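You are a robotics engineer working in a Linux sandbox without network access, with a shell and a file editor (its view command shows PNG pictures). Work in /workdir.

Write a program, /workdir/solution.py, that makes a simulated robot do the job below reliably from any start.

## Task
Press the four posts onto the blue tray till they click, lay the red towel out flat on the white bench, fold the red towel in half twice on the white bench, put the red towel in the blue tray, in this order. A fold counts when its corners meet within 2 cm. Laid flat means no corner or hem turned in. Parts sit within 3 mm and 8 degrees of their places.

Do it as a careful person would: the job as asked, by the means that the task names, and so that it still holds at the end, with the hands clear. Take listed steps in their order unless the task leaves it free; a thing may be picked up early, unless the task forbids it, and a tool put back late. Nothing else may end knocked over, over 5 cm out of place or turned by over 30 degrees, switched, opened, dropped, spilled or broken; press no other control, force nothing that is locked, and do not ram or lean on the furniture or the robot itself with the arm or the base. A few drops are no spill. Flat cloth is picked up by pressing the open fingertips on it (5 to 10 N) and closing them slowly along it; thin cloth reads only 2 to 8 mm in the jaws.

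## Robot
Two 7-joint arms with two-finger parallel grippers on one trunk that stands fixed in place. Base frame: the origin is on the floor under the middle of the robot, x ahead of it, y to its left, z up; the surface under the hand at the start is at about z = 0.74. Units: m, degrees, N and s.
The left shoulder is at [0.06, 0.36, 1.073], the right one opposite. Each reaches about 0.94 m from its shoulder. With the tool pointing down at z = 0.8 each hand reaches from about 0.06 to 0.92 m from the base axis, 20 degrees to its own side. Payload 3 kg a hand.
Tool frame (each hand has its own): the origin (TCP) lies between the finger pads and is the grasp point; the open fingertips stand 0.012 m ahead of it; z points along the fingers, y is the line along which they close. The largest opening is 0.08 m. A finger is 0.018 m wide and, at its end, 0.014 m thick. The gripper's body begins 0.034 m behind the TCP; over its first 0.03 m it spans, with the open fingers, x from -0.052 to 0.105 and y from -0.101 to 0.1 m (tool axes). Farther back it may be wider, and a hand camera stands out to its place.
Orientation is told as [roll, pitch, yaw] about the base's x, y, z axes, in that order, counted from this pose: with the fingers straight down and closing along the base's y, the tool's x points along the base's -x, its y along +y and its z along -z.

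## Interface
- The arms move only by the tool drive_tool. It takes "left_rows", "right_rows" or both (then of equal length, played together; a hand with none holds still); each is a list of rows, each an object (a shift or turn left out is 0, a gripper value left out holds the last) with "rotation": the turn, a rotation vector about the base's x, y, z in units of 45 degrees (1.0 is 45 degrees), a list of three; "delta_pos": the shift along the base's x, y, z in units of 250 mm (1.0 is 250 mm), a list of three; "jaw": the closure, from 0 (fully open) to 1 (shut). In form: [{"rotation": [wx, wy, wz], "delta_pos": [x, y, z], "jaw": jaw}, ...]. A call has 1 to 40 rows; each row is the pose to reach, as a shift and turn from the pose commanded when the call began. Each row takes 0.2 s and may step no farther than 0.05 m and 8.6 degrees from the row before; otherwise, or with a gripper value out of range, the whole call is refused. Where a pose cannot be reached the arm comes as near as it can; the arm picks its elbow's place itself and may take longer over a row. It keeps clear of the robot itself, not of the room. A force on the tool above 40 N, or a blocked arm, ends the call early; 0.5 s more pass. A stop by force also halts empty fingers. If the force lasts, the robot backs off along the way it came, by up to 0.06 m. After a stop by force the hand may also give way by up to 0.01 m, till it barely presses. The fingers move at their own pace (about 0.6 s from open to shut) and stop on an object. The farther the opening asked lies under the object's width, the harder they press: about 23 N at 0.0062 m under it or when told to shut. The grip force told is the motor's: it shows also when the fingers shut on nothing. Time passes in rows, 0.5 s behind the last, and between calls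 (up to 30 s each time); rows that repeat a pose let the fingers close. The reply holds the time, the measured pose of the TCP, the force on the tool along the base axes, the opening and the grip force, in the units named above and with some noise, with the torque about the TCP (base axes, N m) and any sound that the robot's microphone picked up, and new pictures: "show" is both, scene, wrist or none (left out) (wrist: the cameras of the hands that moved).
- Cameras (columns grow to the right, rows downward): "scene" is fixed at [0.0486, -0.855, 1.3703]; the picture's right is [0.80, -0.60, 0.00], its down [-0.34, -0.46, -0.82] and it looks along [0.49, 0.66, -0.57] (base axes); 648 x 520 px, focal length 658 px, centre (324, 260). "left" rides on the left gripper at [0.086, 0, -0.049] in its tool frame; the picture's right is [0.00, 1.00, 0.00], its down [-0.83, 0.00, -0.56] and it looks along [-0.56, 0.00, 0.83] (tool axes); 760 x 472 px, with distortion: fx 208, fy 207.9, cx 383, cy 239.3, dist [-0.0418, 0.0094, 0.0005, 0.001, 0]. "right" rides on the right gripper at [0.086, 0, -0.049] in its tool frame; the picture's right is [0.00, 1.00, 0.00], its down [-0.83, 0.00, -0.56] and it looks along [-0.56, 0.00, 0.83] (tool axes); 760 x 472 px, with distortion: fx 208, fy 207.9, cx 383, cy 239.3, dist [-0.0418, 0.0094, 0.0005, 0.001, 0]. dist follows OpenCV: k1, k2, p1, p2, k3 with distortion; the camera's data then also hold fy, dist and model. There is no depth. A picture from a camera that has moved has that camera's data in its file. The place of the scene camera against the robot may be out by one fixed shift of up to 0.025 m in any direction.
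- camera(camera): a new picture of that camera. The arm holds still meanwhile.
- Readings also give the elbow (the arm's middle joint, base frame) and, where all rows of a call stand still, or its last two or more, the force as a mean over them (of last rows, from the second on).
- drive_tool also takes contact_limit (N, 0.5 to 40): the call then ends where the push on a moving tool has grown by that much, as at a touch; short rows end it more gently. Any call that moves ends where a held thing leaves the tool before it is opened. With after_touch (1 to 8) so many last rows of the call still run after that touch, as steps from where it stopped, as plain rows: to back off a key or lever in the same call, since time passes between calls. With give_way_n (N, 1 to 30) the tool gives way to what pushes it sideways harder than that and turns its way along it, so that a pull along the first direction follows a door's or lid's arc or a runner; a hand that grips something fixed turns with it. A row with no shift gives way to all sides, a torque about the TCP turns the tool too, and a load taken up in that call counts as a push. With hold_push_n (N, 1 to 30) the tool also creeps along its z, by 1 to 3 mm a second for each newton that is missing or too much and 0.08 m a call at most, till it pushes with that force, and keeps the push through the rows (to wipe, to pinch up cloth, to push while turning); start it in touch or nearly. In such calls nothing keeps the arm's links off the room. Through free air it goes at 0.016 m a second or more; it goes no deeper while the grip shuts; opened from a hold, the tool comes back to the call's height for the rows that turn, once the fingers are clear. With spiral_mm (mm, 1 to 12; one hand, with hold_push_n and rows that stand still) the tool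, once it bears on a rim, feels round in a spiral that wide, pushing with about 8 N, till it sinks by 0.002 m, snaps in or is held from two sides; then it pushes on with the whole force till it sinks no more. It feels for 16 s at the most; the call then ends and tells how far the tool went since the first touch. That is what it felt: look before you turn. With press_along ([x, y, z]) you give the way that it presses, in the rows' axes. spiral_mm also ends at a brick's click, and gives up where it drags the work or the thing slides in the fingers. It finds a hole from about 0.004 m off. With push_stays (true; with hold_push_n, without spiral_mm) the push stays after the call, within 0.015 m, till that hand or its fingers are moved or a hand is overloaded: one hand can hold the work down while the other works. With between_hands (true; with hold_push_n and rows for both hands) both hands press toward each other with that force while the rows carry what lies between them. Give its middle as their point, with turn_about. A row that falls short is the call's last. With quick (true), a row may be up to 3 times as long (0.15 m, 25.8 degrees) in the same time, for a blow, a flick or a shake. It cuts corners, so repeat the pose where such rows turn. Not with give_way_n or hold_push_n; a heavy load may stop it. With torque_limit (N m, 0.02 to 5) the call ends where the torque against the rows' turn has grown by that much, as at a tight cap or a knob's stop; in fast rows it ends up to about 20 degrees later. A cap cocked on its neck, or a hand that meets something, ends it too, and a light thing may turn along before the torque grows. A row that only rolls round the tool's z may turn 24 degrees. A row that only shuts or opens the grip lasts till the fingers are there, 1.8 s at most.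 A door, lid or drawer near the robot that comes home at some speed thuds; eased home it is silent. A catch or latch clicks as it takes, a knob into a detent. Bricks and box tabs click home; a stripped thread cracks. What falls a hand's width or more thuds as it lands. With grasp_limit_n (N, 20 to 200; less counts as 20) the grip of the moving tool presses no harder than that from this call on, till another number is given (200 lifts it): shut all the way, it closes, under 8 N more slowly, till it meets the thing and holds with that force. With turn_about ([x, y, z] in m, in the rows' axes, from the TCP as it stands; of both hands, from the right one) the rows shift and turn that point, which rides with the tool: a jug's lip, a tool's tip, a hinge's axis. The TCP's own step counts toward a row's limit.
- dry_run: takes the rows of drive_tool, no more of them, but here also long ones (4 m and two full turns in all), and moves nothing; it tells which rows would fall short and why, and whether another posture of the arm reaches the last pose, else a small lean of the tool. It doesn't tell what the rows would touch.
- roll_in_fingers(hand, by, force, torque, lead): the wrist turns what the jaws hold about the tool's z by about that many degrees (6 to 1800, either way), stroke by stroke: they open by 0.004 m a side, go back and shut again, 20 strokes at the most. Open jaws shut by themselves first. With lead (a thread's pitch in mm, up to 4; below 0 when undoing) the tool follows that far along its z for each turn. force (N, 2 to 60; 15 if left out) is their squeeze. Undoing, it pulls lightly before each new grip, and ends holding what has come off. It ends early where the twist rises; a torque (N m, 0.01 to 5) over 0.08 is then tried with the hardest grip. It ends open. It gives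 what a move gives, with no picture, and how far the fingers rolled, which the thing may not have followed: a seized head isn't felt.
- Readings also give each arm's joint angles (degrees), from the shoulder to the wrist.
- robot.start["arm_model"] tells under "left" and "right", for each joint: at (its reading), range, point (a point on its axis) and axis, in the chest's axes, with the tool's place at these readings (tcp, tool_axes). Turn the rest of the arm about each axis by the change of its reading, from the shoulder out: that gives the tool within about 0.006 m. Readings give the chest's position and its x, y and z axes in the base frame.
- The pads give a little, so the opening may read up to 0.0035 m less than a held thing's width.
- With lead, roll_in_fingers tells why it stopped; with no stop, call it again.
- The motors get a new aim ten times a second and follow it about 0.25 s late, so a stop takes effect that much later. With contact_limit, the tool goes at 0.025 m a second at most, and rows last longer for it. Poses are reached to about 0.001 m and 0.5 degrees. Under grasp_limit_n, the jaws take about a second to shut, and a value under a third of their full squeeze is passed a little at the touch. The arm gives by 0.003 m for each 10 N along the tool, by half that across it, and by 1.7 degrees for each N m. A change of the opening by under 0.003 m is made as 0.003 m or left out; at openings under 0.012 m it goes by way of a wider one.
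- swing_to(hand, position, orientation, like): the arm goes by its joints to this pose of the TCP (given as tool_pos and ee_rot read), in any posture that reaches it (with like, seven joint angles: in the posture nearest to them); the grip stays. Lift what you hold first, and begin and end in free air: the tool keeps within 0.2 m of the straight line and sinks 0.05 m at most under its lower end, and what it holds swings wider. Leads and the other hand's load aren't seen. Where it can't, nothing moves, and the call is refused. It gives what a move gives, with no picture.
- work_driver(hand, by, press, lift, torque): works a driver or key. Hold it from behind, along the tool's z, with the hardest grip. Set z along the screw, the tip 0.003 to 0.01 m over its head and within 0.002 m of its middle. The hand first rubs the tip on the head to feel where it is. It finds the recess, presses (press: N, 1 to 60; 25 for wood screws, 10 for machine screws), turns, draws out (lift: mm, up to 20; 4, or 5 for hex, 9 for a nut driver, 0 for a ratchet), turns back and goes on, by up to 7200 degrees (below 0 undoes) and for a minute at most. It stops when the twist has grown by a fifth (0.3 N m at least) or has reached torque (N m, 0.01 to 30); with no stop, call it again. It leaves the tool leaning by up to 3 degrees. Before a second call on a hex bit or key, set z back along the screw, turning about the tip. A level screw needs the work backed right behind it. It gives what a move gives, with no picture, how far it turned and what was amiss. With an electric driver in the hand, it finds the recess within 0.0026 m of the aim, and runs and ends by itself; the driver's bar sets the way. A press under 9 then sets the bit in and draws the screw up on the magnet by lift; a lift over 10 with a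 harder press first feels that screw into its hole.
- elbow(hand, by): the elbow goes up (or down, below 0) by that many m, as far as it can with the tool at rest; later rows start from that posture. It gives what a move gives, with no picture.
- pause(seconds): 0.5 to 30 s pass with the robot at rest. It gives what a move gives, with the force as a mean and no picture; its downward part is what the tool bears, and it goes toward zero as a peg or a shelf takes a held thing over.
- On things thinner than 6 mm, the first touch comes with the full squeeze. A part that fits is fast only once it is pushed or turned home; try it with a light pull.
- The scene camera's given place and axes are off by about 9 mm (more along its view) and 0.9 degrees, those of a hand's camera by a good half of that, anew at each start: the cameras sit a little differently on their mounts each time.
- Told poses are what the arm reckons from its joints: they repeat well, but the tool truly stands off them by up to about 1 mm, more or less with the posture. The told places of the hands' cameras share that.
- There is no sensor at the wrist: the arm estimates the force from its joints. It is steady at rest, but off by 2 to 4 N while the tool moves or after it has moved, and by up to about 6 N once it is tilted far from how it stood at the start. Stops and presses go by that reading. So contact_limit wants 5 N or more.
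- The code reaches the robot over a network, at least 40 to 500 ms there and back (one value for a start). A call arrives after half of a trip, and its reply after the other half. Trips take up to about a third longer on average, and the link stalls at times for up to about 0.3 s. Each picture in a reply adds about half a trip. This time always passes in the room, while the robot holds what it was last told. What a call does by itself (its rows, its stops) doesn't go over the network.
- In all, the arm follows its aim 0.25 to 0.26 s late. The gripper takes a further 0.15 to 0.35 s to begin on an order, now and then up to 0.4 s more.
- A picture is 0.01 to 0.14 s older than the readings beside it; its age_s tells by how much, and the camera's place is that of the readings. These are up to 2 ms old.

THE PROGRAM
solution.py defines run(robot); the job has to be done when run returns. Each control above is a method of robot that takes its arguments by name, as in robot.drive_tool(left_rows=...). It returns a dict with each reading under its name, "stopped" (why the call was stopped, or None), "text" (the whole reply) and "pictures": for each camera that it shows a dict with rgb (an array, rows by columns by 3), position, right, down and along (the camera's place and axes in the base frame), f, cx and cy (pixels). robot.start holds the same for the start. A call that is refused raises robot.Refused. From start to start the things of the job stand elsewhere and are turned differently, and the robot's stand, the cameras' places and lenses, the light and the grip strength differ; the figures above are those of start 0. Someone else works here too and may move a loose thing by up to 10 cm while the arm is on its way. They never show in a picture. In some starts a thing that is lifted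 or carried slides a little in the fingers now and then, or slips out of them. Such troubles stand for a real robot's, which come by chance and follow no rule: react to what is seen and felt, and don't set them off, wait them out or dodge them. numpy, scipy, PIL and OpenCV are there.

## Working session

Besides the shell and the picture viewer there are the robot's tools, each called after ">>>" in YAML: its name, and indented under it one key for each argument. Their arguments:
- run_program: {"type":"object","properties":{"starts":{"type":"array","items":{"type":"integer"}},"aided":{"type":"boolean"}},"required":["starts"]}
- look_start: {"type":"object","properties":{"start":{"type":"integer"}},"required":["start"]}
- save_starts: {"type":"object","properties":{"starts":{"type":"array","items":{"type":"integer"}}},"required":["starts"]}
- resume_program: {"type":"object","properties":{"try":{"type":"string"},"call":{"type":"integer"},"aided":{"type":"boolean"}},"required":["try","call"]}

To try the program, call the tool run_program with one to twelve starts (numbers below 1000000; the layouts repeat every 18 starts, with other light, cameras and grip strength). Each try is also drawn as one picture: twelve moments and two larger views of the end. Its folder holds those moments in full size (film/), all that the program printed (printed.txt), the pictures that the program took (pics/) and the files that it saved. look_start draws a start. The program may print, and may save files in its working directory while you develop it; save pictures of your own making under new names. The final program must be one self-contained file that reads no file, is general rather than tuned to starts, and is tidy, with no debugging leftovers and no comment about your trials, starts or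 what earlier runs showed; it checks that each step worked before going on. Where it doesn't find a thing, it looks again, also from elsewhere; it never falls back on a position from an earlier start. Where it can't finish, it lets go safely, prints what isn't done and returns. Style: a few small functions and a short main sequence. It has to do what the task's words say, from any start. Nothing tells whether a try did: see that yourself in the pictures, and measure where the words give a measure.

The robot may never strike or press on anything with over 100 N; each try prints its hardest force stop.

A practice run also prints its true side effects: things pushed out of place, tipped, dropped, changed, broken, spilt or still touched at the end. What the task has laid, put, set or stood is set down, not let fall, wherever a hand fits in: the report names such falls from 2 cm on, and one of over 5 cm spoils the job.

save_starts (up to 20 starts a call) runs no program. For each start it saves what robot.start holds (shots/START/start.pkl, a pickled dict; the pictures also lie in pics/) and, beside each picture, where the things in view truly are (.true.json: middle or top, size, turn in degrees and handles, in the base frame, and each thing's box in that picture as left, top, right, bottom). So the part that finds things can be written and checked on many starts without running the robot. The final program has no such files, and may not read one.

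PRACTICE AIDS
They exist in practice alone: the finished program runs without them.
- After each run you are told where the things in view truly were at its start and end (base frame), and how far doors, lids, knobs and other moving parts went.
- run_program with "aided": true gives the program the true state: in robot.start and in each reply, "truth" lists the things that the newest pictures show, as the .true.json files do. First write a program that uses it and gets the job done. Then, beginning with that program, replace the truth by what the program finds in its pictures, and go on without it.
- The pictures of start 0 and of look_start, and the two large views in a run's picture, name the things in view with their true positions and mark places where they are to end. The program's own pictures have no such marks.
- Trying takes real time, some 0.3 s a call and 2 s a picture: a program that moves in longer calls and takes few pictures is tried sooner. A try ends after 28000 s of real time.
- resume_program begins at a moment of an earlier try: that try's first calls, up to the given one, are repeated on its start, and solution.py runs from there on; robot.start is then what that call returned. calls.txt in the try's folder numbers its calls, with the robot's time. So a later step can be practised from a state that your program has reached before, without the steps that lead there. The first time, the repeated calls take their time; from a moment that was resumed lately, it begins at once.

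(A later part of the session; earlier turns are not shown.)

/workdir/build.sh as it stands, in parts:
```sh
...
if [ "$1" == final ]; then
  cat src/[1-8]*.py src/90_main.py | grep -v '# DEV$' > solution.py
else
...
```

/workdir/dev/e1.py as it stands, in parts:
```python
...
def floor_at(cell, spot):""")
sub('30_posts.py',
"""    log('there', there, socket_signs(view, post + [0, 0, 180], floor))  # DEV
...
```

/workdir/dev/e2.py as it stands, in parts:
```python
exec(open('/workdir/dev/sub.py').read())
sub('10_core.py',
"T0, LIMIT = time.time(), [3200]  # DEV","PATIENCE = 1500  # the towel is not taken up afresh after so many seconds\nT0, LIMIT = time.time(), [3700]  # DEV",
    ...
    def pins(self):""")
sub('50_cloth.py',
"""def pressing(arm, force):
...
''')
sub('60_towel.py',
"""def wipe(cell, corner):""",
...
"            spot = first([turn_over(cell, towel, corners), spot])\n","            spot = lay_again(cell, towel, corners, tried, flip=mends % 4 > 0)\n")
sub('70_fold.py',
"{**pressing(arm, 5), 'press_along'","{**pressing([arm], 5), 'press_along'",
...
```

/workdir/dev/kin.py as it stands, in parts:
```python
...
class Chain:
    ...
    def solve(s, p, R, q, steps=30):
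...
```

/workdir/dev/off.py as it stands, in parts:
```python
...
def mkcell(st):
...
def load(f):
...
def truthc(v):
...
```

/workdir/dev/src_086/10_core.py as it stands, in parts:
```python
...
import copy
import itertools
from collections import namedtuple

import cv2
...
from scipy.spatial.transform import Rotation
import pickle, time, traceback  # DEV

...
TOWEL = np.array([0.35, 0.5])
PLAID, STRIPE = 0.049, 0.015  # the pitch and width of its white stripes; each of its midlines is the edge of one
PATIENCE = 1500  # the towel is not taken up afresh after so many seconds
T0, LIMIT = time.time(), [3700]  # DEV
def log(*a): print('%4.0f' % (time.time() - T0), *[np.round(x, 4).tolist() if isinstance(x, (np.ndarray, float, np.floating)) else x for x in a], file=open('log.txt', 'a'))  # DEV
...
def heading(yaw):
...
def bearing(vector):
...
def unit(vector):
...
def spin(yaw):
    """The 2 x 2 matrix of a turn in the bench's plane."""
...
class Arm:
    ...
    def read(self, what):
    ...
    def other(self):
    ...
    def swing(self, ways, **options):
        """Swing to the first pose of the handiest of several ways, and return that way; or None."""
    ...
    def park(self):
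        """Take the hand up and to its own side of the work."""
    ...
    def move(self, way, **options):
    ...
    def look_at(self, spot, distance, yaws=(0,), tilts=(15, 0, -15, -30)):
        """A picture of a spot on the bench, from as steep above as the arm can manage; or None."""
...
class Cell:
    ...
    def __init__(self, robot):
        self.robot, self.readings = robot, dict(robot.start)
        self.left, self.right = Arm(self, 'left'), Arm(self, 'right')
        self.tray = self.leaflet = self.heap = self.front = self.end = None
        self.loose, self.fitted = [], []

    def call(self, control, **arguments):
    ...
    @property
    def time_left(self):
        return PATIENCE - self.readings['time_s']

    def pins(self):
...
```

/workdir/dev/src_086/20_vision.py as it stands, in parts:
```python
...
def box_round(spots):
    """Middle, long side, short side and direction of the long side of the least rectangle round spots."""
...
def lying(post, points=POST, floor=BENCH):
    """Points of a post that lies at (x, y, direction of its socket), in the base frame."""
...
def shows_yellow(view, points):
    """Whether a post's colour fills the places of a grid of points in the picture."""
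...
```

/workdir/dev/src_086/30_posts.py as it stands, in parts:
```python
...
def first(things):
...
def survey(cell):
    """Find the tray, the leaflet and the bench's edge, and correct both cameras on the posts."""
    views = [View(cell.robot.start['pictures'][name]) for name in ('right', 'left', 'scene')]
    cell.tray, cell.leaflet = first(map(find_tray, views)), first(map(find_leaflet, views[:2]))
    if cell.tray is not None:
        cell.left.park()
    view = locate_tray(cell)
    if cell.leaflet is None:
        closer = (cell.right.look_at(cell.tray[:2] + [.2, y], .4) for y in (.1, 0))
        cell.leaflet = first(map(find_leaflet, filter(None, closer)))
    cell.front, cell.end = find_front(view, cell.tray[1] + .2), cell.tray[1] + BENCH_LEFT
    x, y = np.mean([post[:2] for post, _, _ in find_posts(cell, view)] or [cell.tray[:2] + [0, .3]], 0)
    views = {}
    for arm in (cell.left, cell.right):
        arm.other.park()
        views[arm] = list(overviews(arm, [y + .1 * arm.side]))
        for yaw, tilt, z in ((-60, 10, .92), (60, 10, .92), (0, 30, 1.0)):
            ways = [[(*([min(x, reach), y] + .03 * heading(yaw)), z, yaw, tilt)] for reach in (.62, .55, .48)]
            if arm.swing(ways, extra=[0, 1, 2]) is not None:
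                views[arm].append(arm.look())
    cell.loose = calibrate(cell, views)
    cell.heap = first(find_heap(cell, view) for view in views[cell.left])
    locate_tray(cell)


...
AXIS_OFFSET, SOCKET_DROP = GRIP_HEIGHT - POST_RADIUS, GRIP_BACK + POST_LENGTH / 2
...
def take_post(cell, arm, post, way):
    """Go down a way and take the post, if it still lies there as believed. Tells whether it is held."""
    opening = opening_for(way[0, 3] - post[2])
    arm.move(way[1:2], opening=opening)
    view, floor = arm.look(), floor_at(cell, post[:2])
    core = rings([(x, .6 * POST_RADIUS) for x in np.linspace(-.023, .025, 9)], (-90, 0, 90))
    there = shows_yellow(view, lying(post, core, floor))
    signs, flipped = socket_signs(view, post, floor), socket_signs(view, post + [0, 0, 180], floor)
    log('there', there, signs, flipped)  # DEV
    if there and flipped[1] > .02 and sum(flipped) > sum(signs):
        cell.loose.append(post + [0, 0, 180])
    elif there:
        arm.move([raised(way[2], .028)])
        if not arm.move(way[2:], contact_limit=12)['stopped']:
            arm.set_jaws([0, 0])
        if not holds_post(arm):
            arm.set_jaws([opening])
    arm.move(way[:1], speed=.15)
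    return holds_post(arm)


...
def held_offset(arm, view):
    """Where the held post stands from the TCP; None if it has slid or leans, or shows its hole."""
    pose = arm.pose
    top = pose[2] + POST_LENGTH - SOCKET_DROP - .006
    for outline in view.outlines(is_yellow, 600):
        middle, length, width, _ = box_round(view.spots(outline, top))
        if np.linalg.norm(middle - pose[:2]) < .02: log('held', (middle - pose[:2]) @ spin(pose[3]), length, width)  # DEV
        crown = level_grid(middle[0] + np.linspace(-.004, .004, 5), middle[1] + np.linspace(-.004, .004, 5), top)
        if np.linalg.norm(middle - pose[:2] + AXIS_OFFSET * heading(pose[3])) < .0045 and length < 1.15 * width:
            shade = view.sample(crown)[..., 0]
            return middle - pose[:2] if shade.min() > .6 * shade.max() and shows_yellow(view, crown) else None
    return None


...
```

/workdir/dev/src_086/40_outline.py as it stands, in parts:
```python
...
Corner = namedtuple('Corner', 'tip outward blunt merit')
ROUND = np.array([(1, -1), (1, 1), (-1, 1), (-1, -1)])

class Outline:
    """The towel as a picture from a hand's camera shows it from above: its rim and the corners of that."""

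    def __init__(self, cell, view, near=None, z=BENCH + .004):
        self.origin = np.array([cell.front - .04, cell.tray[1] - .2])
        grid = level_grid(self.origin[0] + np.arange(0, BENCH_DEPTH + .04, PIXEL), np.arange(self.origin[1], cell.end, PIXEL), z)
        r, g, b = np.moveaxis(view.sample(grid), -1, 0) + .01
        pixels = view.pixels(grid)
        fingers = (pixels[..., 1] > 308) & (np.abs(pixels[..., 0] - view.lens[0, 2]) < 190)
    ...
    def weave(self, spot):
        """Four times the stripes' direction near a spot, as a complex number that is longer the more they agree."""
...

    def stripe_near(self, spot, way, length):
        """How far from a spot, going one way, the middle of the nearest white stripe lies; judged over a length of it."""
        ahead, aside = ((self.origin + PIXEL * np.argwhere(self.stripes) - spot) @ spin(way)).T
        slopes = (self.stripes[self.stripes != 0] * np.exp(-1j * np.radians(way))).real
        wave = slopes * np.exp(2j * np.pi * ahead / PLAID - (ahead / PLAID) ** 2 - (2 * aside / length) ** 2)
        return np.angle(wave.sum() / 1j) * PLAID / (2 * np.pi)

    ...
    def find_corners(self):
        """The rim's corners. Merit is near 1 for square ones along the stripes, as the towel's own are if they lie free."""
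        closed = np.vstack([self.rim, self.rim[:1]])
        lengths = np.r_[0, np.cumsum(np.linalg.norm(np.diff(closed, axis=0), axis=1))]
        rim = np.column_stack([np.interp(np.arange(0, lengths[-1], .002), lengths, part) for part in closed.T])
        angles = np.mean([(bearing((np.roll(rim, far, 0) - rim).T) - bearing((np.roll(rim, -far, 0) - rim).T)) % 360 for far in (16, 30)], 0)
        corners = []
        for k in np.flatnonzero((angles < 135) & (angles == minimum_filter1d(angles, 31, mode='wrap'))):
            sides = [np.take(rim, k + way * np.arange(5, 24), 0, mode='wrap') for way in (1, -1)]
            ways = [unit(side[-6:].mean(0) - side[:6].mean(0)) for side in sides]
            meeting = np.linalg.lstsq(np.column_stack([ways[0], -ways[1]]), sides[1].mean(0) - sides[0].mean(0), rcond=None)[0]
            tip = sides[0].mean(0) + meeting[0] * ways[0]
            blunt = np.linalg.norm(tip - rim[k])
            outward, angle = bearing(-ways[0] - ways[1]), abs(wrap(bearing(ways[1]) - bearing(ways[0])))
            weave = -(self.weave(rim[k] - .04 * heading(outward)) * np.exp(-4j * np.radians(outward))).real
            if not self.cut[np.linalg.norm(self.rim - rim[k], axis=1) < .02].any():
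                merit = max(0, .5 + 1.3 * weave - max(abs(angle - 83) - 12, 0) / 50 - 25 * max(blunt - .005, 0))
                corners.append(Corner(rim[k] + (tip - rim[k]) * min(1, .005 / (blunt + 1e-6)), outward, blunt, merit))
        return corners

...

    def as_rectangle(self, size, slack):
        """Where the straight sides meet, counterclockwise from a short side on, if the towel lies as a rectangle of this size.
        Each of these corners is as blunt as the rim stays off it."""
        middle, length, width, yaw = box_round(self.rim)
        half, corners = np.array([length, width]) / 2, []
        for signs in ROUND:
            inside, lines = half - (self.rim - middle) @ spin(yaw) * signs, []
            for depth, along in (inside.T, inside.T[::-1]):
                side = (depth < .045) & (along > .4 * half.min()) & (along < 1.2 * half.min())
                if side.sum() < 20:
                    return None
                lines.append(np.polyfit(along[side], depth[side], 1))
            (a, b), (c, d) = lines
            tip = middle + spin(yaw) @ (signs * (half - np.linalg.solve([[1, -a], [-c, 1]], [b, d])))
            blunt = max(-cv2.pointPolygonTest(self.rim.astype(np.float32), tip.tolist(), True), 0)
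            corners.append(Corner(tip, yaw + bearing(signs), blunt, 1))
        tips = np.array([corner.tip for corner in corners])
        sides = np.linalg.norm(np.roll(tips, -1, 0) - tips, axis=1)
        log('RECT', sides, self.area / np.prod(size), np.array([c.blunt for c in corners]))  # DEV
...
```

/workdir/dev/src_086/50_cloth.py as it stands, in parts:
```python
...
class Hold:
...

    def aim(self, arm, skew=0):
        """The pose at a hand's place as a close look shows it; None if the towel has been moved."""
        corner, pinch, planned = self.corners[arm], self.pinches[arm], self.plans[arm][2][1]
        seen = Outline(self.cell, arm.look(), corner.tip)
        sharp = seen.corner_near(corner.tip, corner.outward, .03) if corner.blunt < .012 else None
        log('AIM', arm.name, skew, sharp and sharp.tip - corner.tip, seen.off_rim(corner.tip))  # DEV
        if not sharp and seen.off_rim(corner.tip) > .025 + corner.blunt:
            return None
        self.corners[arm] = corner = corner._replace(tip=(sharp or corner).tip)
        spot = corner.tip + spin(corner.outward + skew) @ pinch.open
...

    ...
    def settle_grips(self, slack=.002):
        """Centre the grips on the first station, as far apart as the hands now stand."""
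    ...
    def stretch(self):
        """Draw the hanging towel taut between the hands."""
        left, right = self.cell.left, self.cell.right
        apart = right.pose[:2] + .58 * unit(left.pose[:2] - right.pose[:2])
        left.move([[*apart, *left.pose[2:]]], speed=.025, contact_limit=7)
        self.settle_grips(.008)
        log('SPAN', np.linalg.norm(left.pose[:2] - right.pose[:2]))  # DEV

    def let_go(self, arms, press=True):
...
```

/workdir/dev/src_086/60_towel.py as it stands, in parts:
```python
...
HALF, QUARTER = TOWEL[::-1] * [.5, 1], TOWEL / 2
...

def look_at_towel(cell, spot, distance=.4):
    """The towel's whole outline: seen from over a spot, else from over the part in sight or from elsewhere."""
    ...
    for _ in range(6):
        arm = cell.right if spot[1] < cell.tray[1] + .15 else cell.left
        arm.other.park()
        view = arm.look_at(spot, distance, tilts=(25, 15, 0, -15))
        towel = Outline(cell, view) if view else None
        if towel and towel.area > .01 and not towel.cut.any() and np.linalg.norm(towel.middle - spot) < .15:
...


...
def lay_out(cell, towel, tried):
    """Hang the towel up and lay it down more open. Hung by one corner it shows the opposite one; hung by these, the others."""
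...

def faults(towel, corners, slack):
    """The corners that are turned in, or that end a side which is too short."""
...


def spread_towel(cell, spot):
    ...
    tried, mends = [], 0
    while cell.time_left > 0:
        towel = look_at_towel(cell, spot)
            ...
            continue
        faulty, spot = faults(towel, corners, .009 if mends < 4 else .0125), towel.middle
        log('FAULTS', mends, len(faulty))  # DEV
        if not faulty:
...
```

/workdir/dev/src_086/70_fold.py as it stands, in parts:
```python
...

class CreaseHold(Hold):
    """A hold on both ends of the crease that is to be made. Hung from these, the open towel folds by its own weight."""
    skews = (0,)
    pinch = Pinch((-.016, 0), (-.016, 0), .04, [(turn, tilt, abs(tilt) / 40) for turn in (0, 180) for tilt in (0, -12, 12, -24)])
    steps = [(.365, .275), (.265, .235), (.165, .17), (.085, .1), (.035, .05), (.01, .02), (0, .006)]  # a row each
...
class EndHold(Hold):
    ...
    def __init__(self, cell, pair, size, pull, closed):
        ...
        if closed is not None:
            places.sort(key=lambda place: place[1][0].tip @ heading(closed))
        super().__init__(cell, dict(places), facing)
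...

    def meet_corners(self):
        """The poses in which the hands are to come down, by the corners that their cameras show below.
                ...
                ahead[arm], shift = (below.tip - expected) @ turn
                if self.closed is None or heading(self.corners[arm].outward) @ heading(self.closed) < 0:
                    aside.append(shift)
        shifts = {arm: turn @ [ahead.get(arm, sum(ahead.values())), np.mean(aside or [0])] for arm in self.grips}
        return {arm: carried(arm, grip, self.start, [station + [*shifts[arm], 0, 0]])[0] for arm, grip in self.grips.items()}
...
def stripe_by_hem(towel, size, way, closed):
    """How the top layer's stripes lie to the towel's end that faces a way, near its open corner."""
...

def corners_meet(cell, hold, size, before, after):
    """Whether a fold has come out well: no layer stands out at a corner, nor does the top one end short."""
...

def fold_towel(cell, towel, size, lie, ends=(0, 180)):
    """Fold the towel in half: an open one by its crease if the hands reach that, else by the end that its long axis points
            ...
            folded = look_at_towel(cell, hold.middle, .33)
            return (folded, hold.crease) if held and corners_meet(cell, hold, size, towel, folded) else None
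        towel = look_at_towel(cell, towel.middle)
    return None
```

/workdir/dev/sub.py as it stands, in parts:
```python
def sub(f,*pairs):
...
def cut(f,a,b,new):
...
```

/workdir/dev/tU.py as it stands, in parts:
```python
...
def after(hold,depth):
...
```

View /workdir/v/a.png

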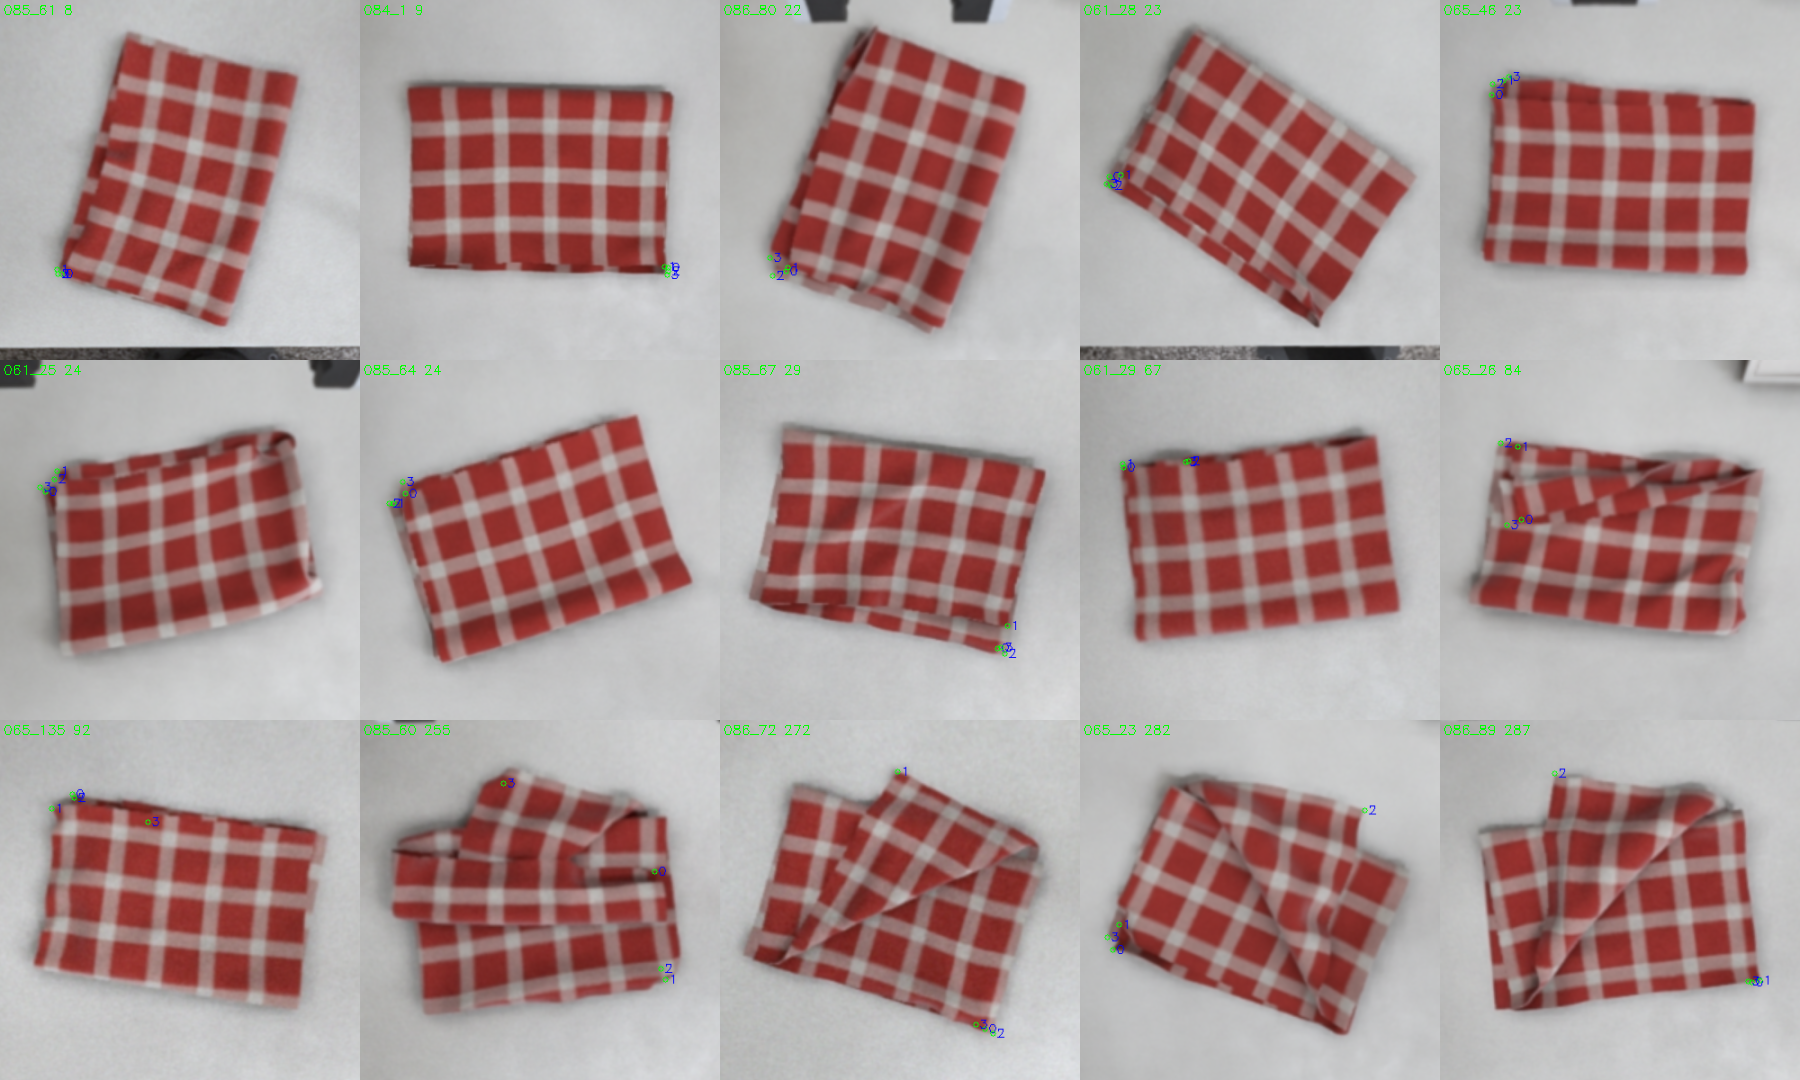

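```bash
cd /workdir; cat > dev/tF2.py <<'E'
import glob,collections,re,sys
for run in sys.argv[1:]:
  T=collections.Counter(); N=collections.Counter(); S=collections.Counter()
  for d in sorted(glob.glob('/workdir/runs/%s_*'%run)):
    t0=None; s0=0; on=False
    for l in open(d+'/log.txt'):
        w=l.split()
        if not w or not w[0].isdigit(): continue
        t=int(w[0]); k=w[1]
        if 'posts done' in l: on=True
        if k=='t':
            s=float(w[2]); ds=s-s0; s0=s
            if on: S['sim']+=ds
        if on and t0 is not None: T[k]+=t-t0; N[k]+=1
        t0=t
  print(run,[(k,v,N[k]) for k,v in T.most_common(7)],S)
E
python3 dev/tF2.py 085 086; grep -n "def calibrate" -A32 src/20_vision.py; grep -n "def shows_yellow" -A22 src/20_vision.py; grep -v " plan " runs/086_start74/log.txt | grep -E "there|held|pin|posts|calib|mount" | head -40
```

```text
085 [('t', 16233, 2299), ('kept', 967, 578), ('plan', 160, 1305), ('TOO', 131, 57), ('HOLD', 81, 606), ('TOWEL', 80, 329), ('AIM', 29, 203)] Counter({'sim': 5832.199999999988})
086 [('t', 34007, 2982), ('kept', 1148, 636), ('plan', 215, 1433), ('TOO', 146, 63), ('HOLD', 87, 666), ('TOWEL', 67, 366), ('AIM', 53, 290)] Counter({'sim': 8191.100000000012})
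236:def calibrate(cell, views):
237-    """Correct the mounts of the hands' cameras so that all their views agree on where the posts lie."""
238-    arms = list(views)
239-    sights = [(arms.index(arm), view, *sight) for arm in arms for view in views[arm] for sight in find_posts(cell, view)]
240-    posts, matched = [], []
241-    for camera, view, post, outline, _ in sorted(sights, key=lambda sight: -sight[4]):
242-        gaps = [np.linalg.norm(post[:2] - known[:2]) for known in posts]
243-        if min(gaps, default=1) > .03:
244-            posts.append(post)
245-            gaps.append(0)
246-        matched.append((camera, view, int(np.argmin(gaps)), outline))
247-
248-    def errors(x):
249-        parts = [x[:12] / np.tile([.004, .004, .006, .006, .006, .006], 2)]
250-        for camera, view, index, outline in matched:
251-            view.correct(x[6 * camera:6 * camera + 6])
252-            ahead, behind = overhang(view, outline, lying(x[12 + 3 * index:15 + 3 * index])).reshape(2, -1)
253-            parts += [ahead - behind, .2 * (ahead + behind - np.mean(ahead + behind))]
254-        return np.concatenate(parts)
255-
256-    scale = np.r_[np.tile([.001] * 3 + [.003] * 3, 2), np.tile([.001, .001, 3], len(posts))]
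257-    x = least_squares(errors, np.r_[np.zeros(12), np.ravel(posts)], loss='soft_l1', x_scale=scale, max_nfev=25).x
258-    for camera, arm in enumerate(arms):
259-        arm.mount = x[6 * camera:6 * camera + 6]
260-        for view in views[arm]:
261-            view.correct(arm.mount)
262-    counts = np.bincount([index for _, _, index, _ in matched], minlength=len(posts))
263-    log('calibrated', x[:12], counts, x[12:].reshape(-1, 3))  # DEV
264-    return [x[12 + 3 * index:15 + 3 * index] for index in np.argsort(-counts)[:4] if counts[index] > 1]
265-
266-
222:def shows_yellow(view, points):
223-    """Whether a post's colour fills the places of a grid of points in the picture."""
224-    return np.mean(is_yellow(view.sample(points))) > .9
225-
226-
227-def find_heap(cell, view):
228-    """The spots that the crumpled towel covers, as a tree to search; or None."""
229-    spots = level_grid(cell.front + np.arange(0, BENCH_DEPTH, .004), np.arange(cell.tray[1], cell.end, .004), BENCH + .015)
230-    r, g, _ = np.moveaxis(view.sample(spots), -1, 0)
231-    red = cv2.morphologyEx(((r > 1.6 * g) & (r > 20)).astype(np.uint8), cv2.MORPH_OPEN, np.ones((2, 2)))
232-    red = cv2.morphologyEx(red, cv2.MORPH_CLOSE, np.ones((7, 7))) > 0
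233-    return cKDTree(spots[red][:, :2]) if red.any() else None
234-
235-
236-def calibrate(cell, views):
237-    """Correct the mounts of the hands' cameras so that all their views agree on where the posts lie."""
238-    arms = list(views)
239-    sights = [(arms.index(arm), view, *sight) for arm in arms for view in views[arm] for sight in find_posts(cell, view)]
240-    posts, matched = [], []
241-    for camera, view, post, outline, _ in sorted(sights, key=lambda sight: -sight[4]):
242-        gaps = [np.linalg.norm(post[:2] - known[:2]) for known in posts]
243-        if min(gaps, default=1) > .03:
244-            posts.append(post)
  61 calibrated [-0.002, -0.002, 0.0015, -0.0127, 0.0046, -0.0023, -0.0076, 0.0012, 0.0009, 0.0093, 0.0112, -0.0067] [5, 6, 6, 6] [[0.3135, 0.2228, 353.1295], [0.6351, 0.4027, 15.3078], [0.4921, 0.203, 111.793], [0.5736, 0.2495, 351.1081]]
  81 there False (np.float32(0.0026698709), np.float64(0.0)) (np.float32(0.003947675), np.float64(-0.049759917699182483))
  96 posts [[0.5739, 0.2483, 350.8816], [0.636, 0.4029, 15.1864], [0.4919, 0.2015, 111.8929], [0.3141, 0.2223, 353.9052]]
 107 there False (np.float32(0.0021961927), np.float64(0.0)) (np.float32(0.0025795698), np.float64(-0.035767521575428986))
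 122 posts [[0.4925, 0.2012, 112.2676], [0.5743, 0.2478, 351.1986], [0.3141, 0.222, 353.9841], [0.6363, 0.4022, 14.9855]]
 132 there False (np.float32(0.0022888184), np.float64(0.0)) (np.float32(0.0026109219), np.float64(-0.030091540632639246))
 147 posts [[0.4926, 0.2009, 112.157], [0.5745, 0.2475, 350.6609], [0.3143, 0.2219, 353.9161], [0.6367, 0.4022, 14.7211]]
 158 there False (np.float32(0.0016003847), np.float64(0.0)) (np.float32(0.001807332), np.float64(-0.02558579263266773))
 173 posts [[0.4927, 0.2011, 111.9314], [0.5746, 0.2476, 351.2128], [0.3141, 0.222, 354.1312], [0.6368, 0.4022, 15.0758]]
 183 there False (np.float32(0.0040539503), np.float64(0.0)) (np.float32(0.0015473962), np.float64(-0.022170686077653493))
 198 posts [[0.4924, 0.201, 112.1694], [0.5744, 0.2475, 350.4263], [0.3144, 0.2221, 354.3506], [0.6364, 0.4021, 15.1543]]
 208 there False (np.float32(0.0037820935), np.float64(0.0)) (np.float32(0.0033310652), np.float64(-0.029881700166378686))
 223 posts [[0.4926, 0.2007, 112.1638], [0.5746, 0.2473, 351.015], [0.3143, 0.2221, 354.2492], [0.6368, 0.4019, 14.8305]]
 234 there False (np.float32(0.0014728904), np.float64(0.0)) (np.float32(0.0018290281), np.float64(-0.018162323578914324))
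 249 posts [[0.4926, 0.2011, 111.9449], [0.5745, 0.2476, 350.5939], [0.3141, 0.222, 354.0814], [0.6368, 0.4023, 15.2182]]
 261 there False (np.float32(0.0016351342), np.float64(0.0)) (np.float32(0.0030451417), np.float64(-0.027686988810653745))
 276 posts [[0.4924, 0.201, 112.1672], [0.5743, 0.2476, 351.1933], [0.3143, 0.2219, 354.3935], [0.6366, 0.4023, 15.0688]]
 286 there False (np.float32(0.0014389157), np.float64(0.0)) (np.float32(0.0024234056), np.float64(-0.027723898621487903))
 300 posts [[0.4924, 0.2009, 111.9404], [0.5742, 0.2475, 350.4915], [0.314, 0.2221, 353.9072], [0.6365, 0.402, 14.9815]]
 312 there False (np.float32(0.0015091896), np.float64(0.0)) (np.float32(0.0035162568), np.float64(-0.027466604478778727))
 326 posts [[0.4926, 0.2008, 112.1251], [0.5745, 0.2475, 351.2233], [0.3145, 0.2218, 353.9557], [0.6368, 0.4022, 14.8378]]
 338 there False (np.float32(0.002209425), np.float64(0.0)) (np.float32(0.002229929), np.float64(-0.029437044988840852))
 355 posts [[0.4924, 0.2008, 112.0344], [0.5742, 0.2474, 351.3379], [0.3142, 0.2217, 354.0743], [0.6363, 0.4019, 15.096]]
 369 there False (np.float32(0.0007494688), np.float64(0.0)) (np.float32(0.003906429), np.float64(-0.027697901122133554))
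 383 posts [[0.4924, 0.2008, 112.0044], [0.5742, 0.2475, 351.0533], [0.3142, 0.2221, 353.8504], [0.6364, 0.4021, 15.0005]]
 394 there False (np.float32(0.0013799667), np.float64(0.0)) (np.float32(0.00386554), np.float64(-0.031804874332083136))
 413 posts [[0.4926, 0.2008, 112.1443], [0.5745, 0.2475, 351.1233], [0.3143, 0.222, 353.8002], [0.6368, 0.4023, 14.9649]]
 425 there False (np.float32(0.0023930669), np.float64(0.0)) (np.float32(0.0033564568), np.float64(-0.02694354679698609))
 446 posts [[0.4925, 0.2011, 112.1186], [0.5744, 0.2476, 350.4538], [0.3142, 0.222, 354.2574], [0.6366, 0.4023, 15.1844]]
 464 there False (np.float32(0.0047025084), np.float64(0.0)) (np.float32(0.0034123063), np.float64(-0.03450472008971153))
 480 posts [[0.4925, 0.2009, 112.1505], [0.5743, 0.2476, 351.1502], [0.3145, 0.2217, 354.0345], [0.6365, 0.4022, 14.9471]]
 492 there False (np.float32(0.0012905598), np.float64(0.0)) (np.float32(0.002868116), np.float64(-0.019834358296759686))
 505 posts [[0.4927, 0.2011, 112.0477], [0.5746, 0.2477, 351.0231], [0.3145, 0.2221, 353.9239], [0.6369, 0.4024, 15.1188]]
 518 there False (np.float32(0.0020405054), np.float64(0.0)) (np.float32(0.004107833), np.float64(-0.03111480118247859))
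 532 posts [[0.4925, 0.2011, 112.1088], [0.5744, 0.2477, 351.0665], [0.3144, 0.2221, 354.193], [0.6367, 0.4024, 14.9652]]
 545 there False (np.float32(0.0022196174), np.float64(0.0)) (np.float32(0.002822876), np.float64(-0.028518517288374578))
 562 posts [[0.4922, 0.2009, 112.2867], [0.5742, 0.2475, 351.0207], [0.3143, 0.2223, 354.2457], [0.6364, 0.4023, 15.2786]]
 574 there False (np.float32(0.0013881922), np.float64(0.0)) (np.float32(0.0040652156), np.float64(-0.028445628928703615))
 588 posts [[0.4927, 0.2008, 112.1138], [0.5745, 0.2474, 351.0432], [0.3138, 0.222, 354.1891], [0.6369, 0.4021, 14.9072]]
 599 there False (np.float32(0.0050008297), np.float64(0.0)) (np.float32(0.0027381182), np.float64(-0.0219920258732019))
```

```bash
cd /workdir; cat > dev/e87.py <<'E'
exec(open('/workdir/dev/sub.py').read())
sub('10_core.py',"import itertools\n","import itertools\nimport time\n",
 "import pickle, time, traceback","import pickle, traceback",
 "PATIENCE = 1500  # the towel is not taken up afresh after so many seconds","PATIENCE = 3400  # the towel is not taken up afresh after so many seconds by the computer's clock",
 "[3700]","[4100]",
 "        self.loose, self.fitted = [], []\n","        self.loose, self.fitted, self.began = [], [], time.time()\n",
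 """    def time_left(self):
        return PATIENCE - self.readings['time_s']
""","""    def time_used(self):
        return (time.time() - self.began) / PATIENCE
""")
sub('30_posts.py',"""            ways = [[(*([min(x, reach), y] + .03 * heading(yaw)), z, yaw, tilt)] for reach in (.62, .55, .48)]
            if arm.swing(ways, extra=[0, 1, 2]) is not None:
""","""            ways = [[(*([min(x, reach), y + aside * arm.side] + .03 * heading(yaw)), z, yaw, tilt)]
                    for reach, aside in ((.62, 0), (.55, 0), (.48, 0), (.48, .1), (.48, .2))]
            if arm.swing(ways, extra=[0, 1, 2, 4, 5]) is not None:
""",
"""    there = shows_yellow(view, lying(post, core, floor))
""","""    there = any(shows_yellow(view, lying(post, core + [0, aside, 0], floor)) for aside in np.linspace(-.006, .006, 5))
""",
"""        if np.linalg.norm(middle - pose[:2] + AXIS_OFFSET * heading(pose[3])) < .0045 and length < 1.15 * width:
""","""        if np.linalg.norm(((middle - pose[:2]) @ spin(pose[3]) + [AXIS_OFFSET, 0]) / [.0045, .008]) < 1 and length < 1.15 * width:
""")
sub('40_outline.py',"""    def stripe_near(""",'''    def squareness(self, tip, outward, depth):
        """About .35 if the stripes at a depth inside a corner run along its sides; less if another piece lies there."""
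        return -(self.weave(tip - depth * heading(outward)) * np.exp(-4j * np.radians(outward))).real

    def stripe_near(''',
"""            weave = -(self.weave(rim[k] - .04 * heading(outward)) * np.exp(-4j * np.radians(outward))).real
""","""            weave = self.squareness(rim[k], outward, .04)
""")
cut('40_outline.py',"    def as_rectangle(","        tips = np.array([corner.tip for corner in corners])",'''    def corner_at(self, rough, outward, reach):
        """The corner in which the straight sides meet near a rough tip, as blunt as the rim stays off it; or None."""
        inside, lines = (rough - self.rim) @ spin(outward - 45), []
        for depth, along in (inside.T, inside.T[::-1]):
            side = (depth < .045) & (along > .4 * reach) & (along < 1.2 * reach)
            if side.sum() < 20:
                return None
            lines.append(np.polyfit(along[side], depth[side], 1))
        (a, b), (c, d) = lines
        tip = rough - spin(outward - 45) @ np.linalg.solve([[1, -a], [-c, 1]], [b, d])
        return Corner(tip, outward, beyond(self.rim, [tip]), 1)

    def as_rectangle(self, size, slack):
        """The corners, counterclockwise from a short side on, if the towel lies as a rectangle of this size."""
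        middle, length, width, yaw = box_round(self.rim)
        corners = [self.corner_at(middle + spin(yaw) @ (signs * [length, width]) / 2, yaw + bearing(signs), width / 2) for signs in ROUND]
        if not all(corners):
            return None
''')
sub('40_outline.py',"class Outline:",'''def beyond(polygon, spots):
    """How far the outermost of some spots lies outside a polygon."""
    return max(0, *(-cv2.pointPolygonTest(np.float32(polygon), spot.tolist(), True) for spot in spots))


class Outline:''')
sub('50_cloth.py','''        """Draw the hanging towel taut between the hands."""
        left, right = self.cell.left, self.cell.right
        apart = right.pose[:2] + .58 * unit(left.pose[:2] - right.pose[:2])
        left.move([[*apart, *left.pose[2:]]], speed=.025, contact_limit=7)
        self.settle_grips(.008)
        log('SPAN', np.linalg.norm(left.pose[:2] - right.pose[:2]))  # DEV
''','''        """Draw the hanging towel taut: with the left hand, unless that would have to reach too far."""
        apart = {arm: arm.other.pose[:2] + .58 * unit((arm.pose - arm.other.pose)[:2]) for arm in (self.cell.left, self.cell.right)}
        arm = min(apart, key=lambda arm: max(np.linalg.norm(apart[arm] - arm.shoulder), .8))
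        arm.move([[*apart[arm], *arm.pose[2:]]], speed=.025, contact_limit=7)
        self.settle_grips(.008)
        log('SPAN', arm.name, np.linalg.norm((arm.pose - arm.other.pose)[:2]))  # DEV
''')
sub('60_towel.py','''def look_at_towel(''','''def look_down(cell, spot, distance):
    """A picture from over a spot, by the hand on its side or else by the other; or None."""
    for arm in (cell.right, cell.left) if spot[1] < cell.tray[1] + .15 else (cell.left, cell.right):
        arm.other.park()
        view = arm.look_at(spot, distance, tilts=(25, 15, 0, -15))
        if view:
            return view
    return None


def look_at_towel(''',
'''        arm = cell.right if spot[1] < cell.tray[1] + .15 else cell.left
        arm.other.park()
        view = arm.look_at(spot, distance, tilts=(25, 15, 0, -15))
        towel =''','''        view = look_down(cell, spot, distance)
        towel =''',
'''def faults(towel, corners, slack):''','''def from_above(cell, corner):
    """A corner as blunt as it looks from straight above; from over the towel's middle, one that curls up seems whole."""
    view = look_down(cell, corner.tip, .28)
    close = view and Outline(cell, view, corner.tip).corner_at(corner.tip, corner.outward, .11)
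    log('CLOSE', corner.tip, corner.blunt, close and close.tip, close and close.blunt)  # DEV
    return corner._replace(blunt=max(corner.blunt, close.blunt - .003)) if close else corner


def faults(corners, slack):''',
"    while cell.time_left > 0:","    while cell.time_used < 1:",
'''        faulty, spot = faults(towel, corners, .009 if mends < 4 else .0125), towel.middle
''','''        slack, spot = .009 if mends < 4 else .0125, towel.middle
        faulty = faults(corners, slack) or faults([from_above(cell, corner) for corner in corners], slack)
''')
sub('70_fold.py',"""    skews = (0,)
""","""    skews, closed = (0,), None
""",
"""    the open corner is then taken first.\"\"\"""","""    the corner on that side is then taken first.\"\"\"""",
"places.sort(key=lambda place: place[1][0].tip @ heading(closed))","places.sort(key=lambda place: -place[1][0].tip @ heading(closed))",
'''    def meet_corners(self):''','''    def aim(self, arm, skew=0):
        """The scoop at a closed side draws the open corner in a little; its hand waits for it there."""
        pose = super().aim(arm, skew)
        if pose is not None and not skew and self.closed is not None and is_open(self.corners[arm], [self.closed]):
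            pose[:2] += .009 * heading(self.closed)
        return pose

    def meet_corners(self):''',
"if self.closed is None or heading(self.corners[arm].outward) @ heading(self.closed) < 0:","if is_open(self.corners[arm], [self.closed]):",
"np.mean(aside or [0])]","np.mean(aside or [0]) * .8]",
"class CreaseHold(Hold):",'''def is_open(corner, creases):
    """Whether a corner of the folded towel lies away from its creases, given by the ways that they face."""
    return all(heading(corner.outward) @ heading(way) < 0 for way in creases if way is not None)


class CreaseHold(Hold):''',
'''            return (folded, hold.crease) if held and corners_meet(cell, hold, size, towel, folded) else None
''','''            if held and corners_meet(cell, hold, size, towel, folded):
                return folded, hold.crease
            folded.corners = [corner for corner in folded.corners if is_open(corner, [hold.crease, hold.closed])]
            lay_out(cell, folded, [])
            return None
''')
cut('70_fold.py',"def corners_meet(","def fold_towel(",'''def flaw_of_fold(hold, size, before, after):
    """The worst flaw of a fold, as a multiple of what a neat one may show: a layer that stands out, is turned in or ends short."""
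    corners = after.as_rectangle(HALF if size is TOWEL else QUARTER, .03)
    if corners is None:
        return np.inf
    blunt, depths = (.008, (.04, .08)) if size is TOWEL else (.011, (.08,))
    flaws = [beyond([corner.tip for corner in corners], after.rim) / .013, max(corner.blunt for corner in corners) / .016]
    for corner in corners:
        if is_open(corner, [hold.crease, hold.closed]):
            flaws += [corner.blunt / blunt, *((.3 - after.squareness(*corner[:2], depth)) / .15 for depth in depths)]
    if size is HALF:
        short = stripe_by_hem(after, QUARTER, hold.crease + 180, hold.closed) - stripe_by_hem(before, HALF, hold.crease, hold.closed)
        flaws.append(abs((short + .015) % PLAID - .015) / .01)
    log('NEAT', np.array(flaws).round(2))  # DEV
    return max(flaws)


def corners_meet(cell, flaw):
    """Whether a fold will do. The less time there is to make it again, the more is let pass."""
    passes = flaw < 1 + min(cell.time_used, 1) ** 2
    if passes and flaw > 1.3:
        print('The corners of a fold may not quite meet, and there is little time to make it again.')
    return passes


''')
sub('70_fold.py',"corners_meet(cell, hold, size, towel, folded):","corners_meet(cell, flaw_of_fold(hold, size, towel, folded)):")
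sub('90_main.py',"    while cell.time_left > 0:","    while cell.time_used < 1:")
E
cat dev/sub.py; cp -r src dev/src_086b; python3 dev/e87.py; ./build.sh; grep -n "def lying" -A10 src/20_vision.py; grep -n "def rings" -A6 src/20_vision.py; grep -n "time_left" src/*
cat > dev/tF3.py <<'E'
exec(open('/workdir/dev/off.py').read())
import re,ast,types
def trl(l): m=re.search(r'(\[\[.*\]\]) (\S+)',l); return np.array(ast.literal_eval(m.group(1)))
rows=[]; fl=[None]
def log(*a):
    if a[0]=='NEAT': fl[0]=a[1]
for d in sorted(sum((glob.glob('/workdir/runs/%s_*'%g) for g in sys.argv[1:]),[])):
    L=[l for l in open(d+'/log.txt').read().split('\n')]; cell=mkcell(int(d.split('start')[1]))
    pic=lambda k:load(glob.glob(d+'/p%03d_*'%int([x for x in L[:k] if ' kept ' in x][-1].split()[2]))[0])
    for i,l in enumerate(L):
        if 'TOWEL folded' not in l: continue
        ii=[j for j in range(i,len(L)) if 'TOWEL seen' in L[j]]
        if not ii: continue
        ii=ii[0]; k=[j for j,x in enumerate(L[:i]) if 'TOWEL taken' in x][-1]; kp=[j for j,x in enumerate(L[:k]) if 'TOWEL seen' in x][-1]
        pre,c=trl(L[kp]),trl(L[ii]); A,B=Outline(cell,pic(kp)),Outline(cell,pic(ii)); size=TOWEL if A.area>.13 else HALF
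        prs=[(0,3),(1,2)] if size is TOWEL else list(itertools.combinations(range(4),2))
        e=max(int(1000*np.linalg.norm((c[a]-c[b])[:2])) for a,b in prs); fl[0]=None
        rb=B.as_rectangle(HALF if size is TOWEL else QUARTER,.03)
        if rb is None: rows.append((size is HALF,e,d.split('/')[-1],'norect')); continue
        snap=lambda w,T:(lambda y:y+90*round((w-y)/90))(box_round(T.rim)[3])
        if size is TOWEL: h=types.SimpleNamespace(crease=snap(bearing(B.middle-c[:,:2].mean(0)),B),closed=None)
        else:
            mv=np.linalg.norm((c-pre)[:,:2],axis=1); car=[0,3] if mv[[0,3]].sum()>mv[[1,2]].sum() else [1,2]
            h=types.SimpleNamespace(crease=snap(bearing(pre[car,:2].mean(0)-np.delete(pre,car,0)[:,:2].mean(0)),A),closed=snap(bearing(A.middle-pre[:,:2].mean(0)),A))
        f=flaw_of_fold(h,size,A,B); rows.append((size is HALF,e,d.split('/')[-1],L[k+1].split()[-1],'%.2f'%f,fl[0]))
for r in sorted(rows,key=lambda r:r[:2]): print(*r)
E
python3 dev/tF3.py 084 085 086 061 065
```

```text
def sub(f,*pairs):
    f='/workdir/src/'+f; s=open(f).read()
    for a,b in zip(pairs[::2],pairs[1::2]):
        assert s.count(a)==1,(f,a,s.count(a)); s=s.replace(a,b)
    open(f,'w').write(s)
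def cut(f,a,b,new):
    f='/workdir/src/'+f; s=open(f).read(); i=s.index(a); j=s.index(b,i) if b else len(s)
    open(f,'w').write(s[:i]+new+s[j:])
1909 solution.py
82:def lying(post, points=POST, floor=BENCH):
83-    """Points of a post that lies at (x, y, direction of its socket), in the base frame."""
84-    return np.concatenate([points[..., :2] @ spin(post[2]).T + post[:2], points[..., 2:] + floor + POST_RADIUS], -1)
85-
86-
87-def overhang(view, outline, points):
88-    """By how many pixels the picture of a convex body stands out over an outline, in each direction."""
89-    return (view.pixels(points) @ FAN).max(0) - (outline @ FAN).max(0)
90-
91-
92-def socket_signs(view, post, floor):
71:def rings(profile, angles=range(0, 360, 15)):
72-    """Points on circles (place along x, radius) about the x axis; angles count from the top."""
73-    return np.array([[(x, *(radius * heading(angle))[::-1]) for angle in angles] for x, radius in profile])
74-
75-
76-# A post's surface, with its socket toward +x.
77-POST = rings([(POST_LENGTH / 2, POST_RADIUS)] + [(-POST_LENGTH / 2 + .006 * (1 - heading(a)[1]), POST_RADIUS * heading(a)[0])
False 2 086_start73 CreaseHold 0.47 [ 0.38  0.23  0.   -0.85 -0.52  0.47 -0.93 -0.93]
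False 5 085_start61 CreaseHold 0.56 [ 0.33  0.28  0.39 -0.64 -0.61  0.56 -1.1  -0.43]
False 5 086_start89 CreaseHold 0.63 [ 0.36  0.32  0.63 -0.12 -0.16  0.05 -0.41 -0.11]
False 6 084_start1 CreaseHold 0.49 [ 0.49  0.15  0.   -0.79 -0.39  0.29 -1.09 -0.72]
False 6 085_start64 CreaseHold 1.07 [ 0.46  0.54  0.3   0.16  0.09  1.07 -0.02 -0.74]
False 6 085_start67 CreaseHold 0.50 [ 0.41  0.25  0.5  -0.44 -0.86  0.12 -0.06 -0.58]
False 9 085_start54 CreaseHold 0.72 [ 0.43  0.36  0.72  0.12  0.39  0.47 -0.03  0.06]
False 10 085_start69 CreaseHold 0.44 [ 0.4   0.05  0.04  0.44 -0.08  0.1  -0.28 -0.27]
False 12 085_start68 CreaseHold 0.55 [ 0.35  0.27  0.05 -0.87 -0.62  0.55 -1.26 -0.6 ]
False 12 086_start76 EndHold 0.58 [ 0.48  0.29  0.58 -0.34 -0.01  0.41  0.15 -0.01]
False 12 086_start79 CreaseHold 0.63 [ 0.34  0.32  0.24 -0.36 -0.07  0.63 -0.54 -1.11]
False 13 085_start68 CreaseHold 0.67 [ 0.37  0.34  0.67 -0.37 -0.81  0.1  -0.2  -0.36]
False 14 085_start65 EndHold 0.74 [ 0.59  0.37  0.74 -0.52  0.02  0.71  0.3  -0.05]
False 16 086_start77 CreaseHold 0.43 [ 0.36  0.09  0.18 -0.42 -0.42  0.01 -0.57  0.43]
False 16 086_start83 CreaseHold 0.44 [ 0.44  0.39  0.21 -0.23 -0.02  0.   -0.44 -0.74]
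False 20 085_start66 CreaseHold 1.12 [ 0.36  0.56  1.12  0.18  0.55  0.02 -0.29  0.04]
False 23 086_start72 CreaseHold 1.25 [ 0.39  0.17  0.35  1.25 -0.36  0.11  0.15 -0.68]
False 26 086_start80 CreaseHold 1.19 [ 0.43  0.59  0.51 -0.11 -0.43  1.19 -0.92 -1.43]
False 33 085_start60 CreaseHold 0.73 [ 0.63  0.73  0.14 -0.54  0.2   0.6  -0.62 -0.39]
False 51 085_start58 EndHold 1.37 [ 0.66  0.29  0.54  0.07  1.37  0.58 -0.66  0.65]
False 52 086_start88 CreaseHold 1.15 [ 0.43  0.57  0.49 -0.74 -0.51  1.15 -0.85 -0.97]
True 8 085_start61 EndHold 0.62 [ 0.4   0.31  0.46 -0.56  0.62]
True 9 084_start1 EndHold 1.03 [ 0.36  0.14  0.07 -0.45  1.03]
True 10 085_start68 EndHold 0.47 [0.41 0.32 0.07 0.09 0.47]
True 10 085_start69 EndHold 1.13 [ 0.36  0.7   0.36 -0.16  1.13]
True 13 085_start66 EndHold 0.69 [ 0.55  0.47  0.69 -0.9   0.03]
True 13 086_start73 EndHold 1.85 [ 0.34  0.27  0.39 -0.73  1.85]
True 16 086_start76 EndHold 0.96 [ 0.5   0.96  0.74 -0.24  0.02]
True 18 086_start77 EndHold 0.90 [ 0.63  0.9   0.25 -0.77  0.6 ]
True 21 085_start54 EndHold 0.80 [ 0.45  0.8   0.25 -0.84  0.78]
True 21 086_start83 EndHold 0.93 [ 0.43  0.56  0.   -0.45  0.93]
True 22 086_start80 EndHold 1.50 [ 0.54  1.03  1.5  -0.12  0.45]
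True 24 085_start64 EndHold 1.23 [ 0.53  0.84  1.23 -0.02  0.32]
True 29 085_start67 EndHold 2.61 [ 0.5   0.45  0.16 -0.23  2.61]
True 46 085_start65 EndHold 2.87 [ 0.81  1.97  2.87 -0.36  2.07]
True 150 085_start58 EndHold 1.12 [0.92 1.12 0.22 0.01 0.15]
True 237 086_start88 norect
True 255 085_start60 EndHold 5.62 [ 5.62  1.04  1.51 -0.6   2.37]
True 271 086_start79 EndHold 3.28 [ 3.28  1.11  0.08 -0.24  0.6 ]
True 272 086_start72 EndHold 4.35 [ 4.35  0.28  0.   -0.38  0.15]
True 287 086_start89 EndHold 2.71 [2.71 0.98 0.33 0.28 0.09]
True 302 085_start68 norect
```

```bash
cd /workdir; cat > dev/tF4.py <<'E'
exec(open('/workdir/dev/off.py').read())
import re,ast
# close pictures before wipes: blunt from above against the true tip
for d in sorted(glob.glob('/workdir/runs/086_*')):
    L=open(d+'/log.txt').read().split('\n'); cell=mkcell(int(d.split('start')[1]))
    pic=lambda k:load(glob.glob(d+'/p%03d_*'%int([x for x in L[:k] if ' kept ' in x][-1].split()[2]))[0])
    for i,l in enumerate(L):
        if 'FAULTS' in l and l.split()[-1]!='0' and int(l.split()[-2])%2==0:
            r=Outline(cell,pic(i)).as_rectangle(TOWEL,.055); out=[]
            for j in range(i+1,len(L)):
                if 'seen' in L[j]: break
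                if ' AIM ' in L[j]:
                    v=pic(j); c=min(r,key=lambda c:np.linalg.norm(c.tip-v.pose[:2])); q=Outline(cell,v,c.tip).corner_at(c.tip,c.outward,.11)
                    T=truthc(v); t=T[np.linalg.norm(T[:,:2]-c.tip,axis=1).argmin()]
                    out.append('far %d close %s true %d z %d'%(1000*c.blunt,q and int(1000*q.blunt),1000*np.linalg.norm(t[:2]-(q or c).tip),1000*(t[2]-.74)))
            print(d[-2:],' | '.join(out))
E
python3 dev/tF4.py | head -30; python3 -m pyflakes solution.py 2>&1 | head
```

```text
72 far 3 close 5 true 14 z 16 | far 0 close 1 true 4 z 2
75 far 0 close 3 true 27 z 1 | far 4 close 6 true 5 z 6 | far 11 close 8 true 8 z 14
76 far 8 close 5 true 19 z 1 | far 1 close 0 true 2 z 5
76 far 1 close 2 true 21 z 15 | far 2 close 1 true 32 z 1 | far 2 close 4 true 32 z 1 | far 0 close 1 true 10 z 10
76 far 0 close 2 true 3 z 7 | far 0 close 0 true 28 z 1
76 far 4 close 0 true 14 z 5 | far 3 close 4 true 5 z 2 | far 4 close 2 true 2 z 1 | far 0 close 0 true 19 z 11
77 far 3 close 2 true 5 z 1 | far 0 close 0 true 23 z 1
77 far 0 close 15 true 40 z 10 | far 1 close 1 true 6 z 6
79 far 5 close 0 true 29 z 24 | far 4 close 2 true 4 z 1 | far 2 close 8 true 5 z 5
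79 far 0 close 1 true 4 z 1 | far 0 close 0 true 11 z 11 | far 0 close 2 true 5 z 3
80 far 13 close 8 true 13 z 1 | far 14 close 6 true 41 z 1 | far 0 close 0 true 4 z 4
80 far 10 close 2 true 10 z 13
83 far 4 close 4 true 2 z 1 | far 16 close 9 true 6 z 1 | far 8 close 5 true 8 z 4
83 far 10 close 4 true 8 z 16 | far 3 close 2 true 5 z 2 | far 4 close 19 true 19 z 8
86 far 20 close 14 true 18 z 1 | far 1 close 4 true 7 z 8 | far 4 close 3 true 12 z 1
86 far 10 close 9 true 12 z 1 | far 5 close 0 true 4 z 3
88 far 22 close 26 true 46 z 1
88 far 19 close 19 true 29 z 23
python3.13: No module named pyflakes
```

```bash
cd /workdir; python3 - <<'E'
exec(open('/workdir/dev/sub.py').read())
sub('60_towel.py','''    """A corner as blunt as it looks from straight above; from over the towel's middle, one that curls up seems whole."""''','''    """A corner as it looks from straight above; from over the towel's middle, one that curls up seems whole."""''',
"    return corner._replace(blunt=max(corner.blunt, close.blunt - .003)) if close else corner\n","    return close or corner\n",
"for corner in corners], slack)\n","for corner in corners], slack + .002)\n")
E
./build.sh; cp -r src dev/src_087
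```

```text
1909 solution.py
```

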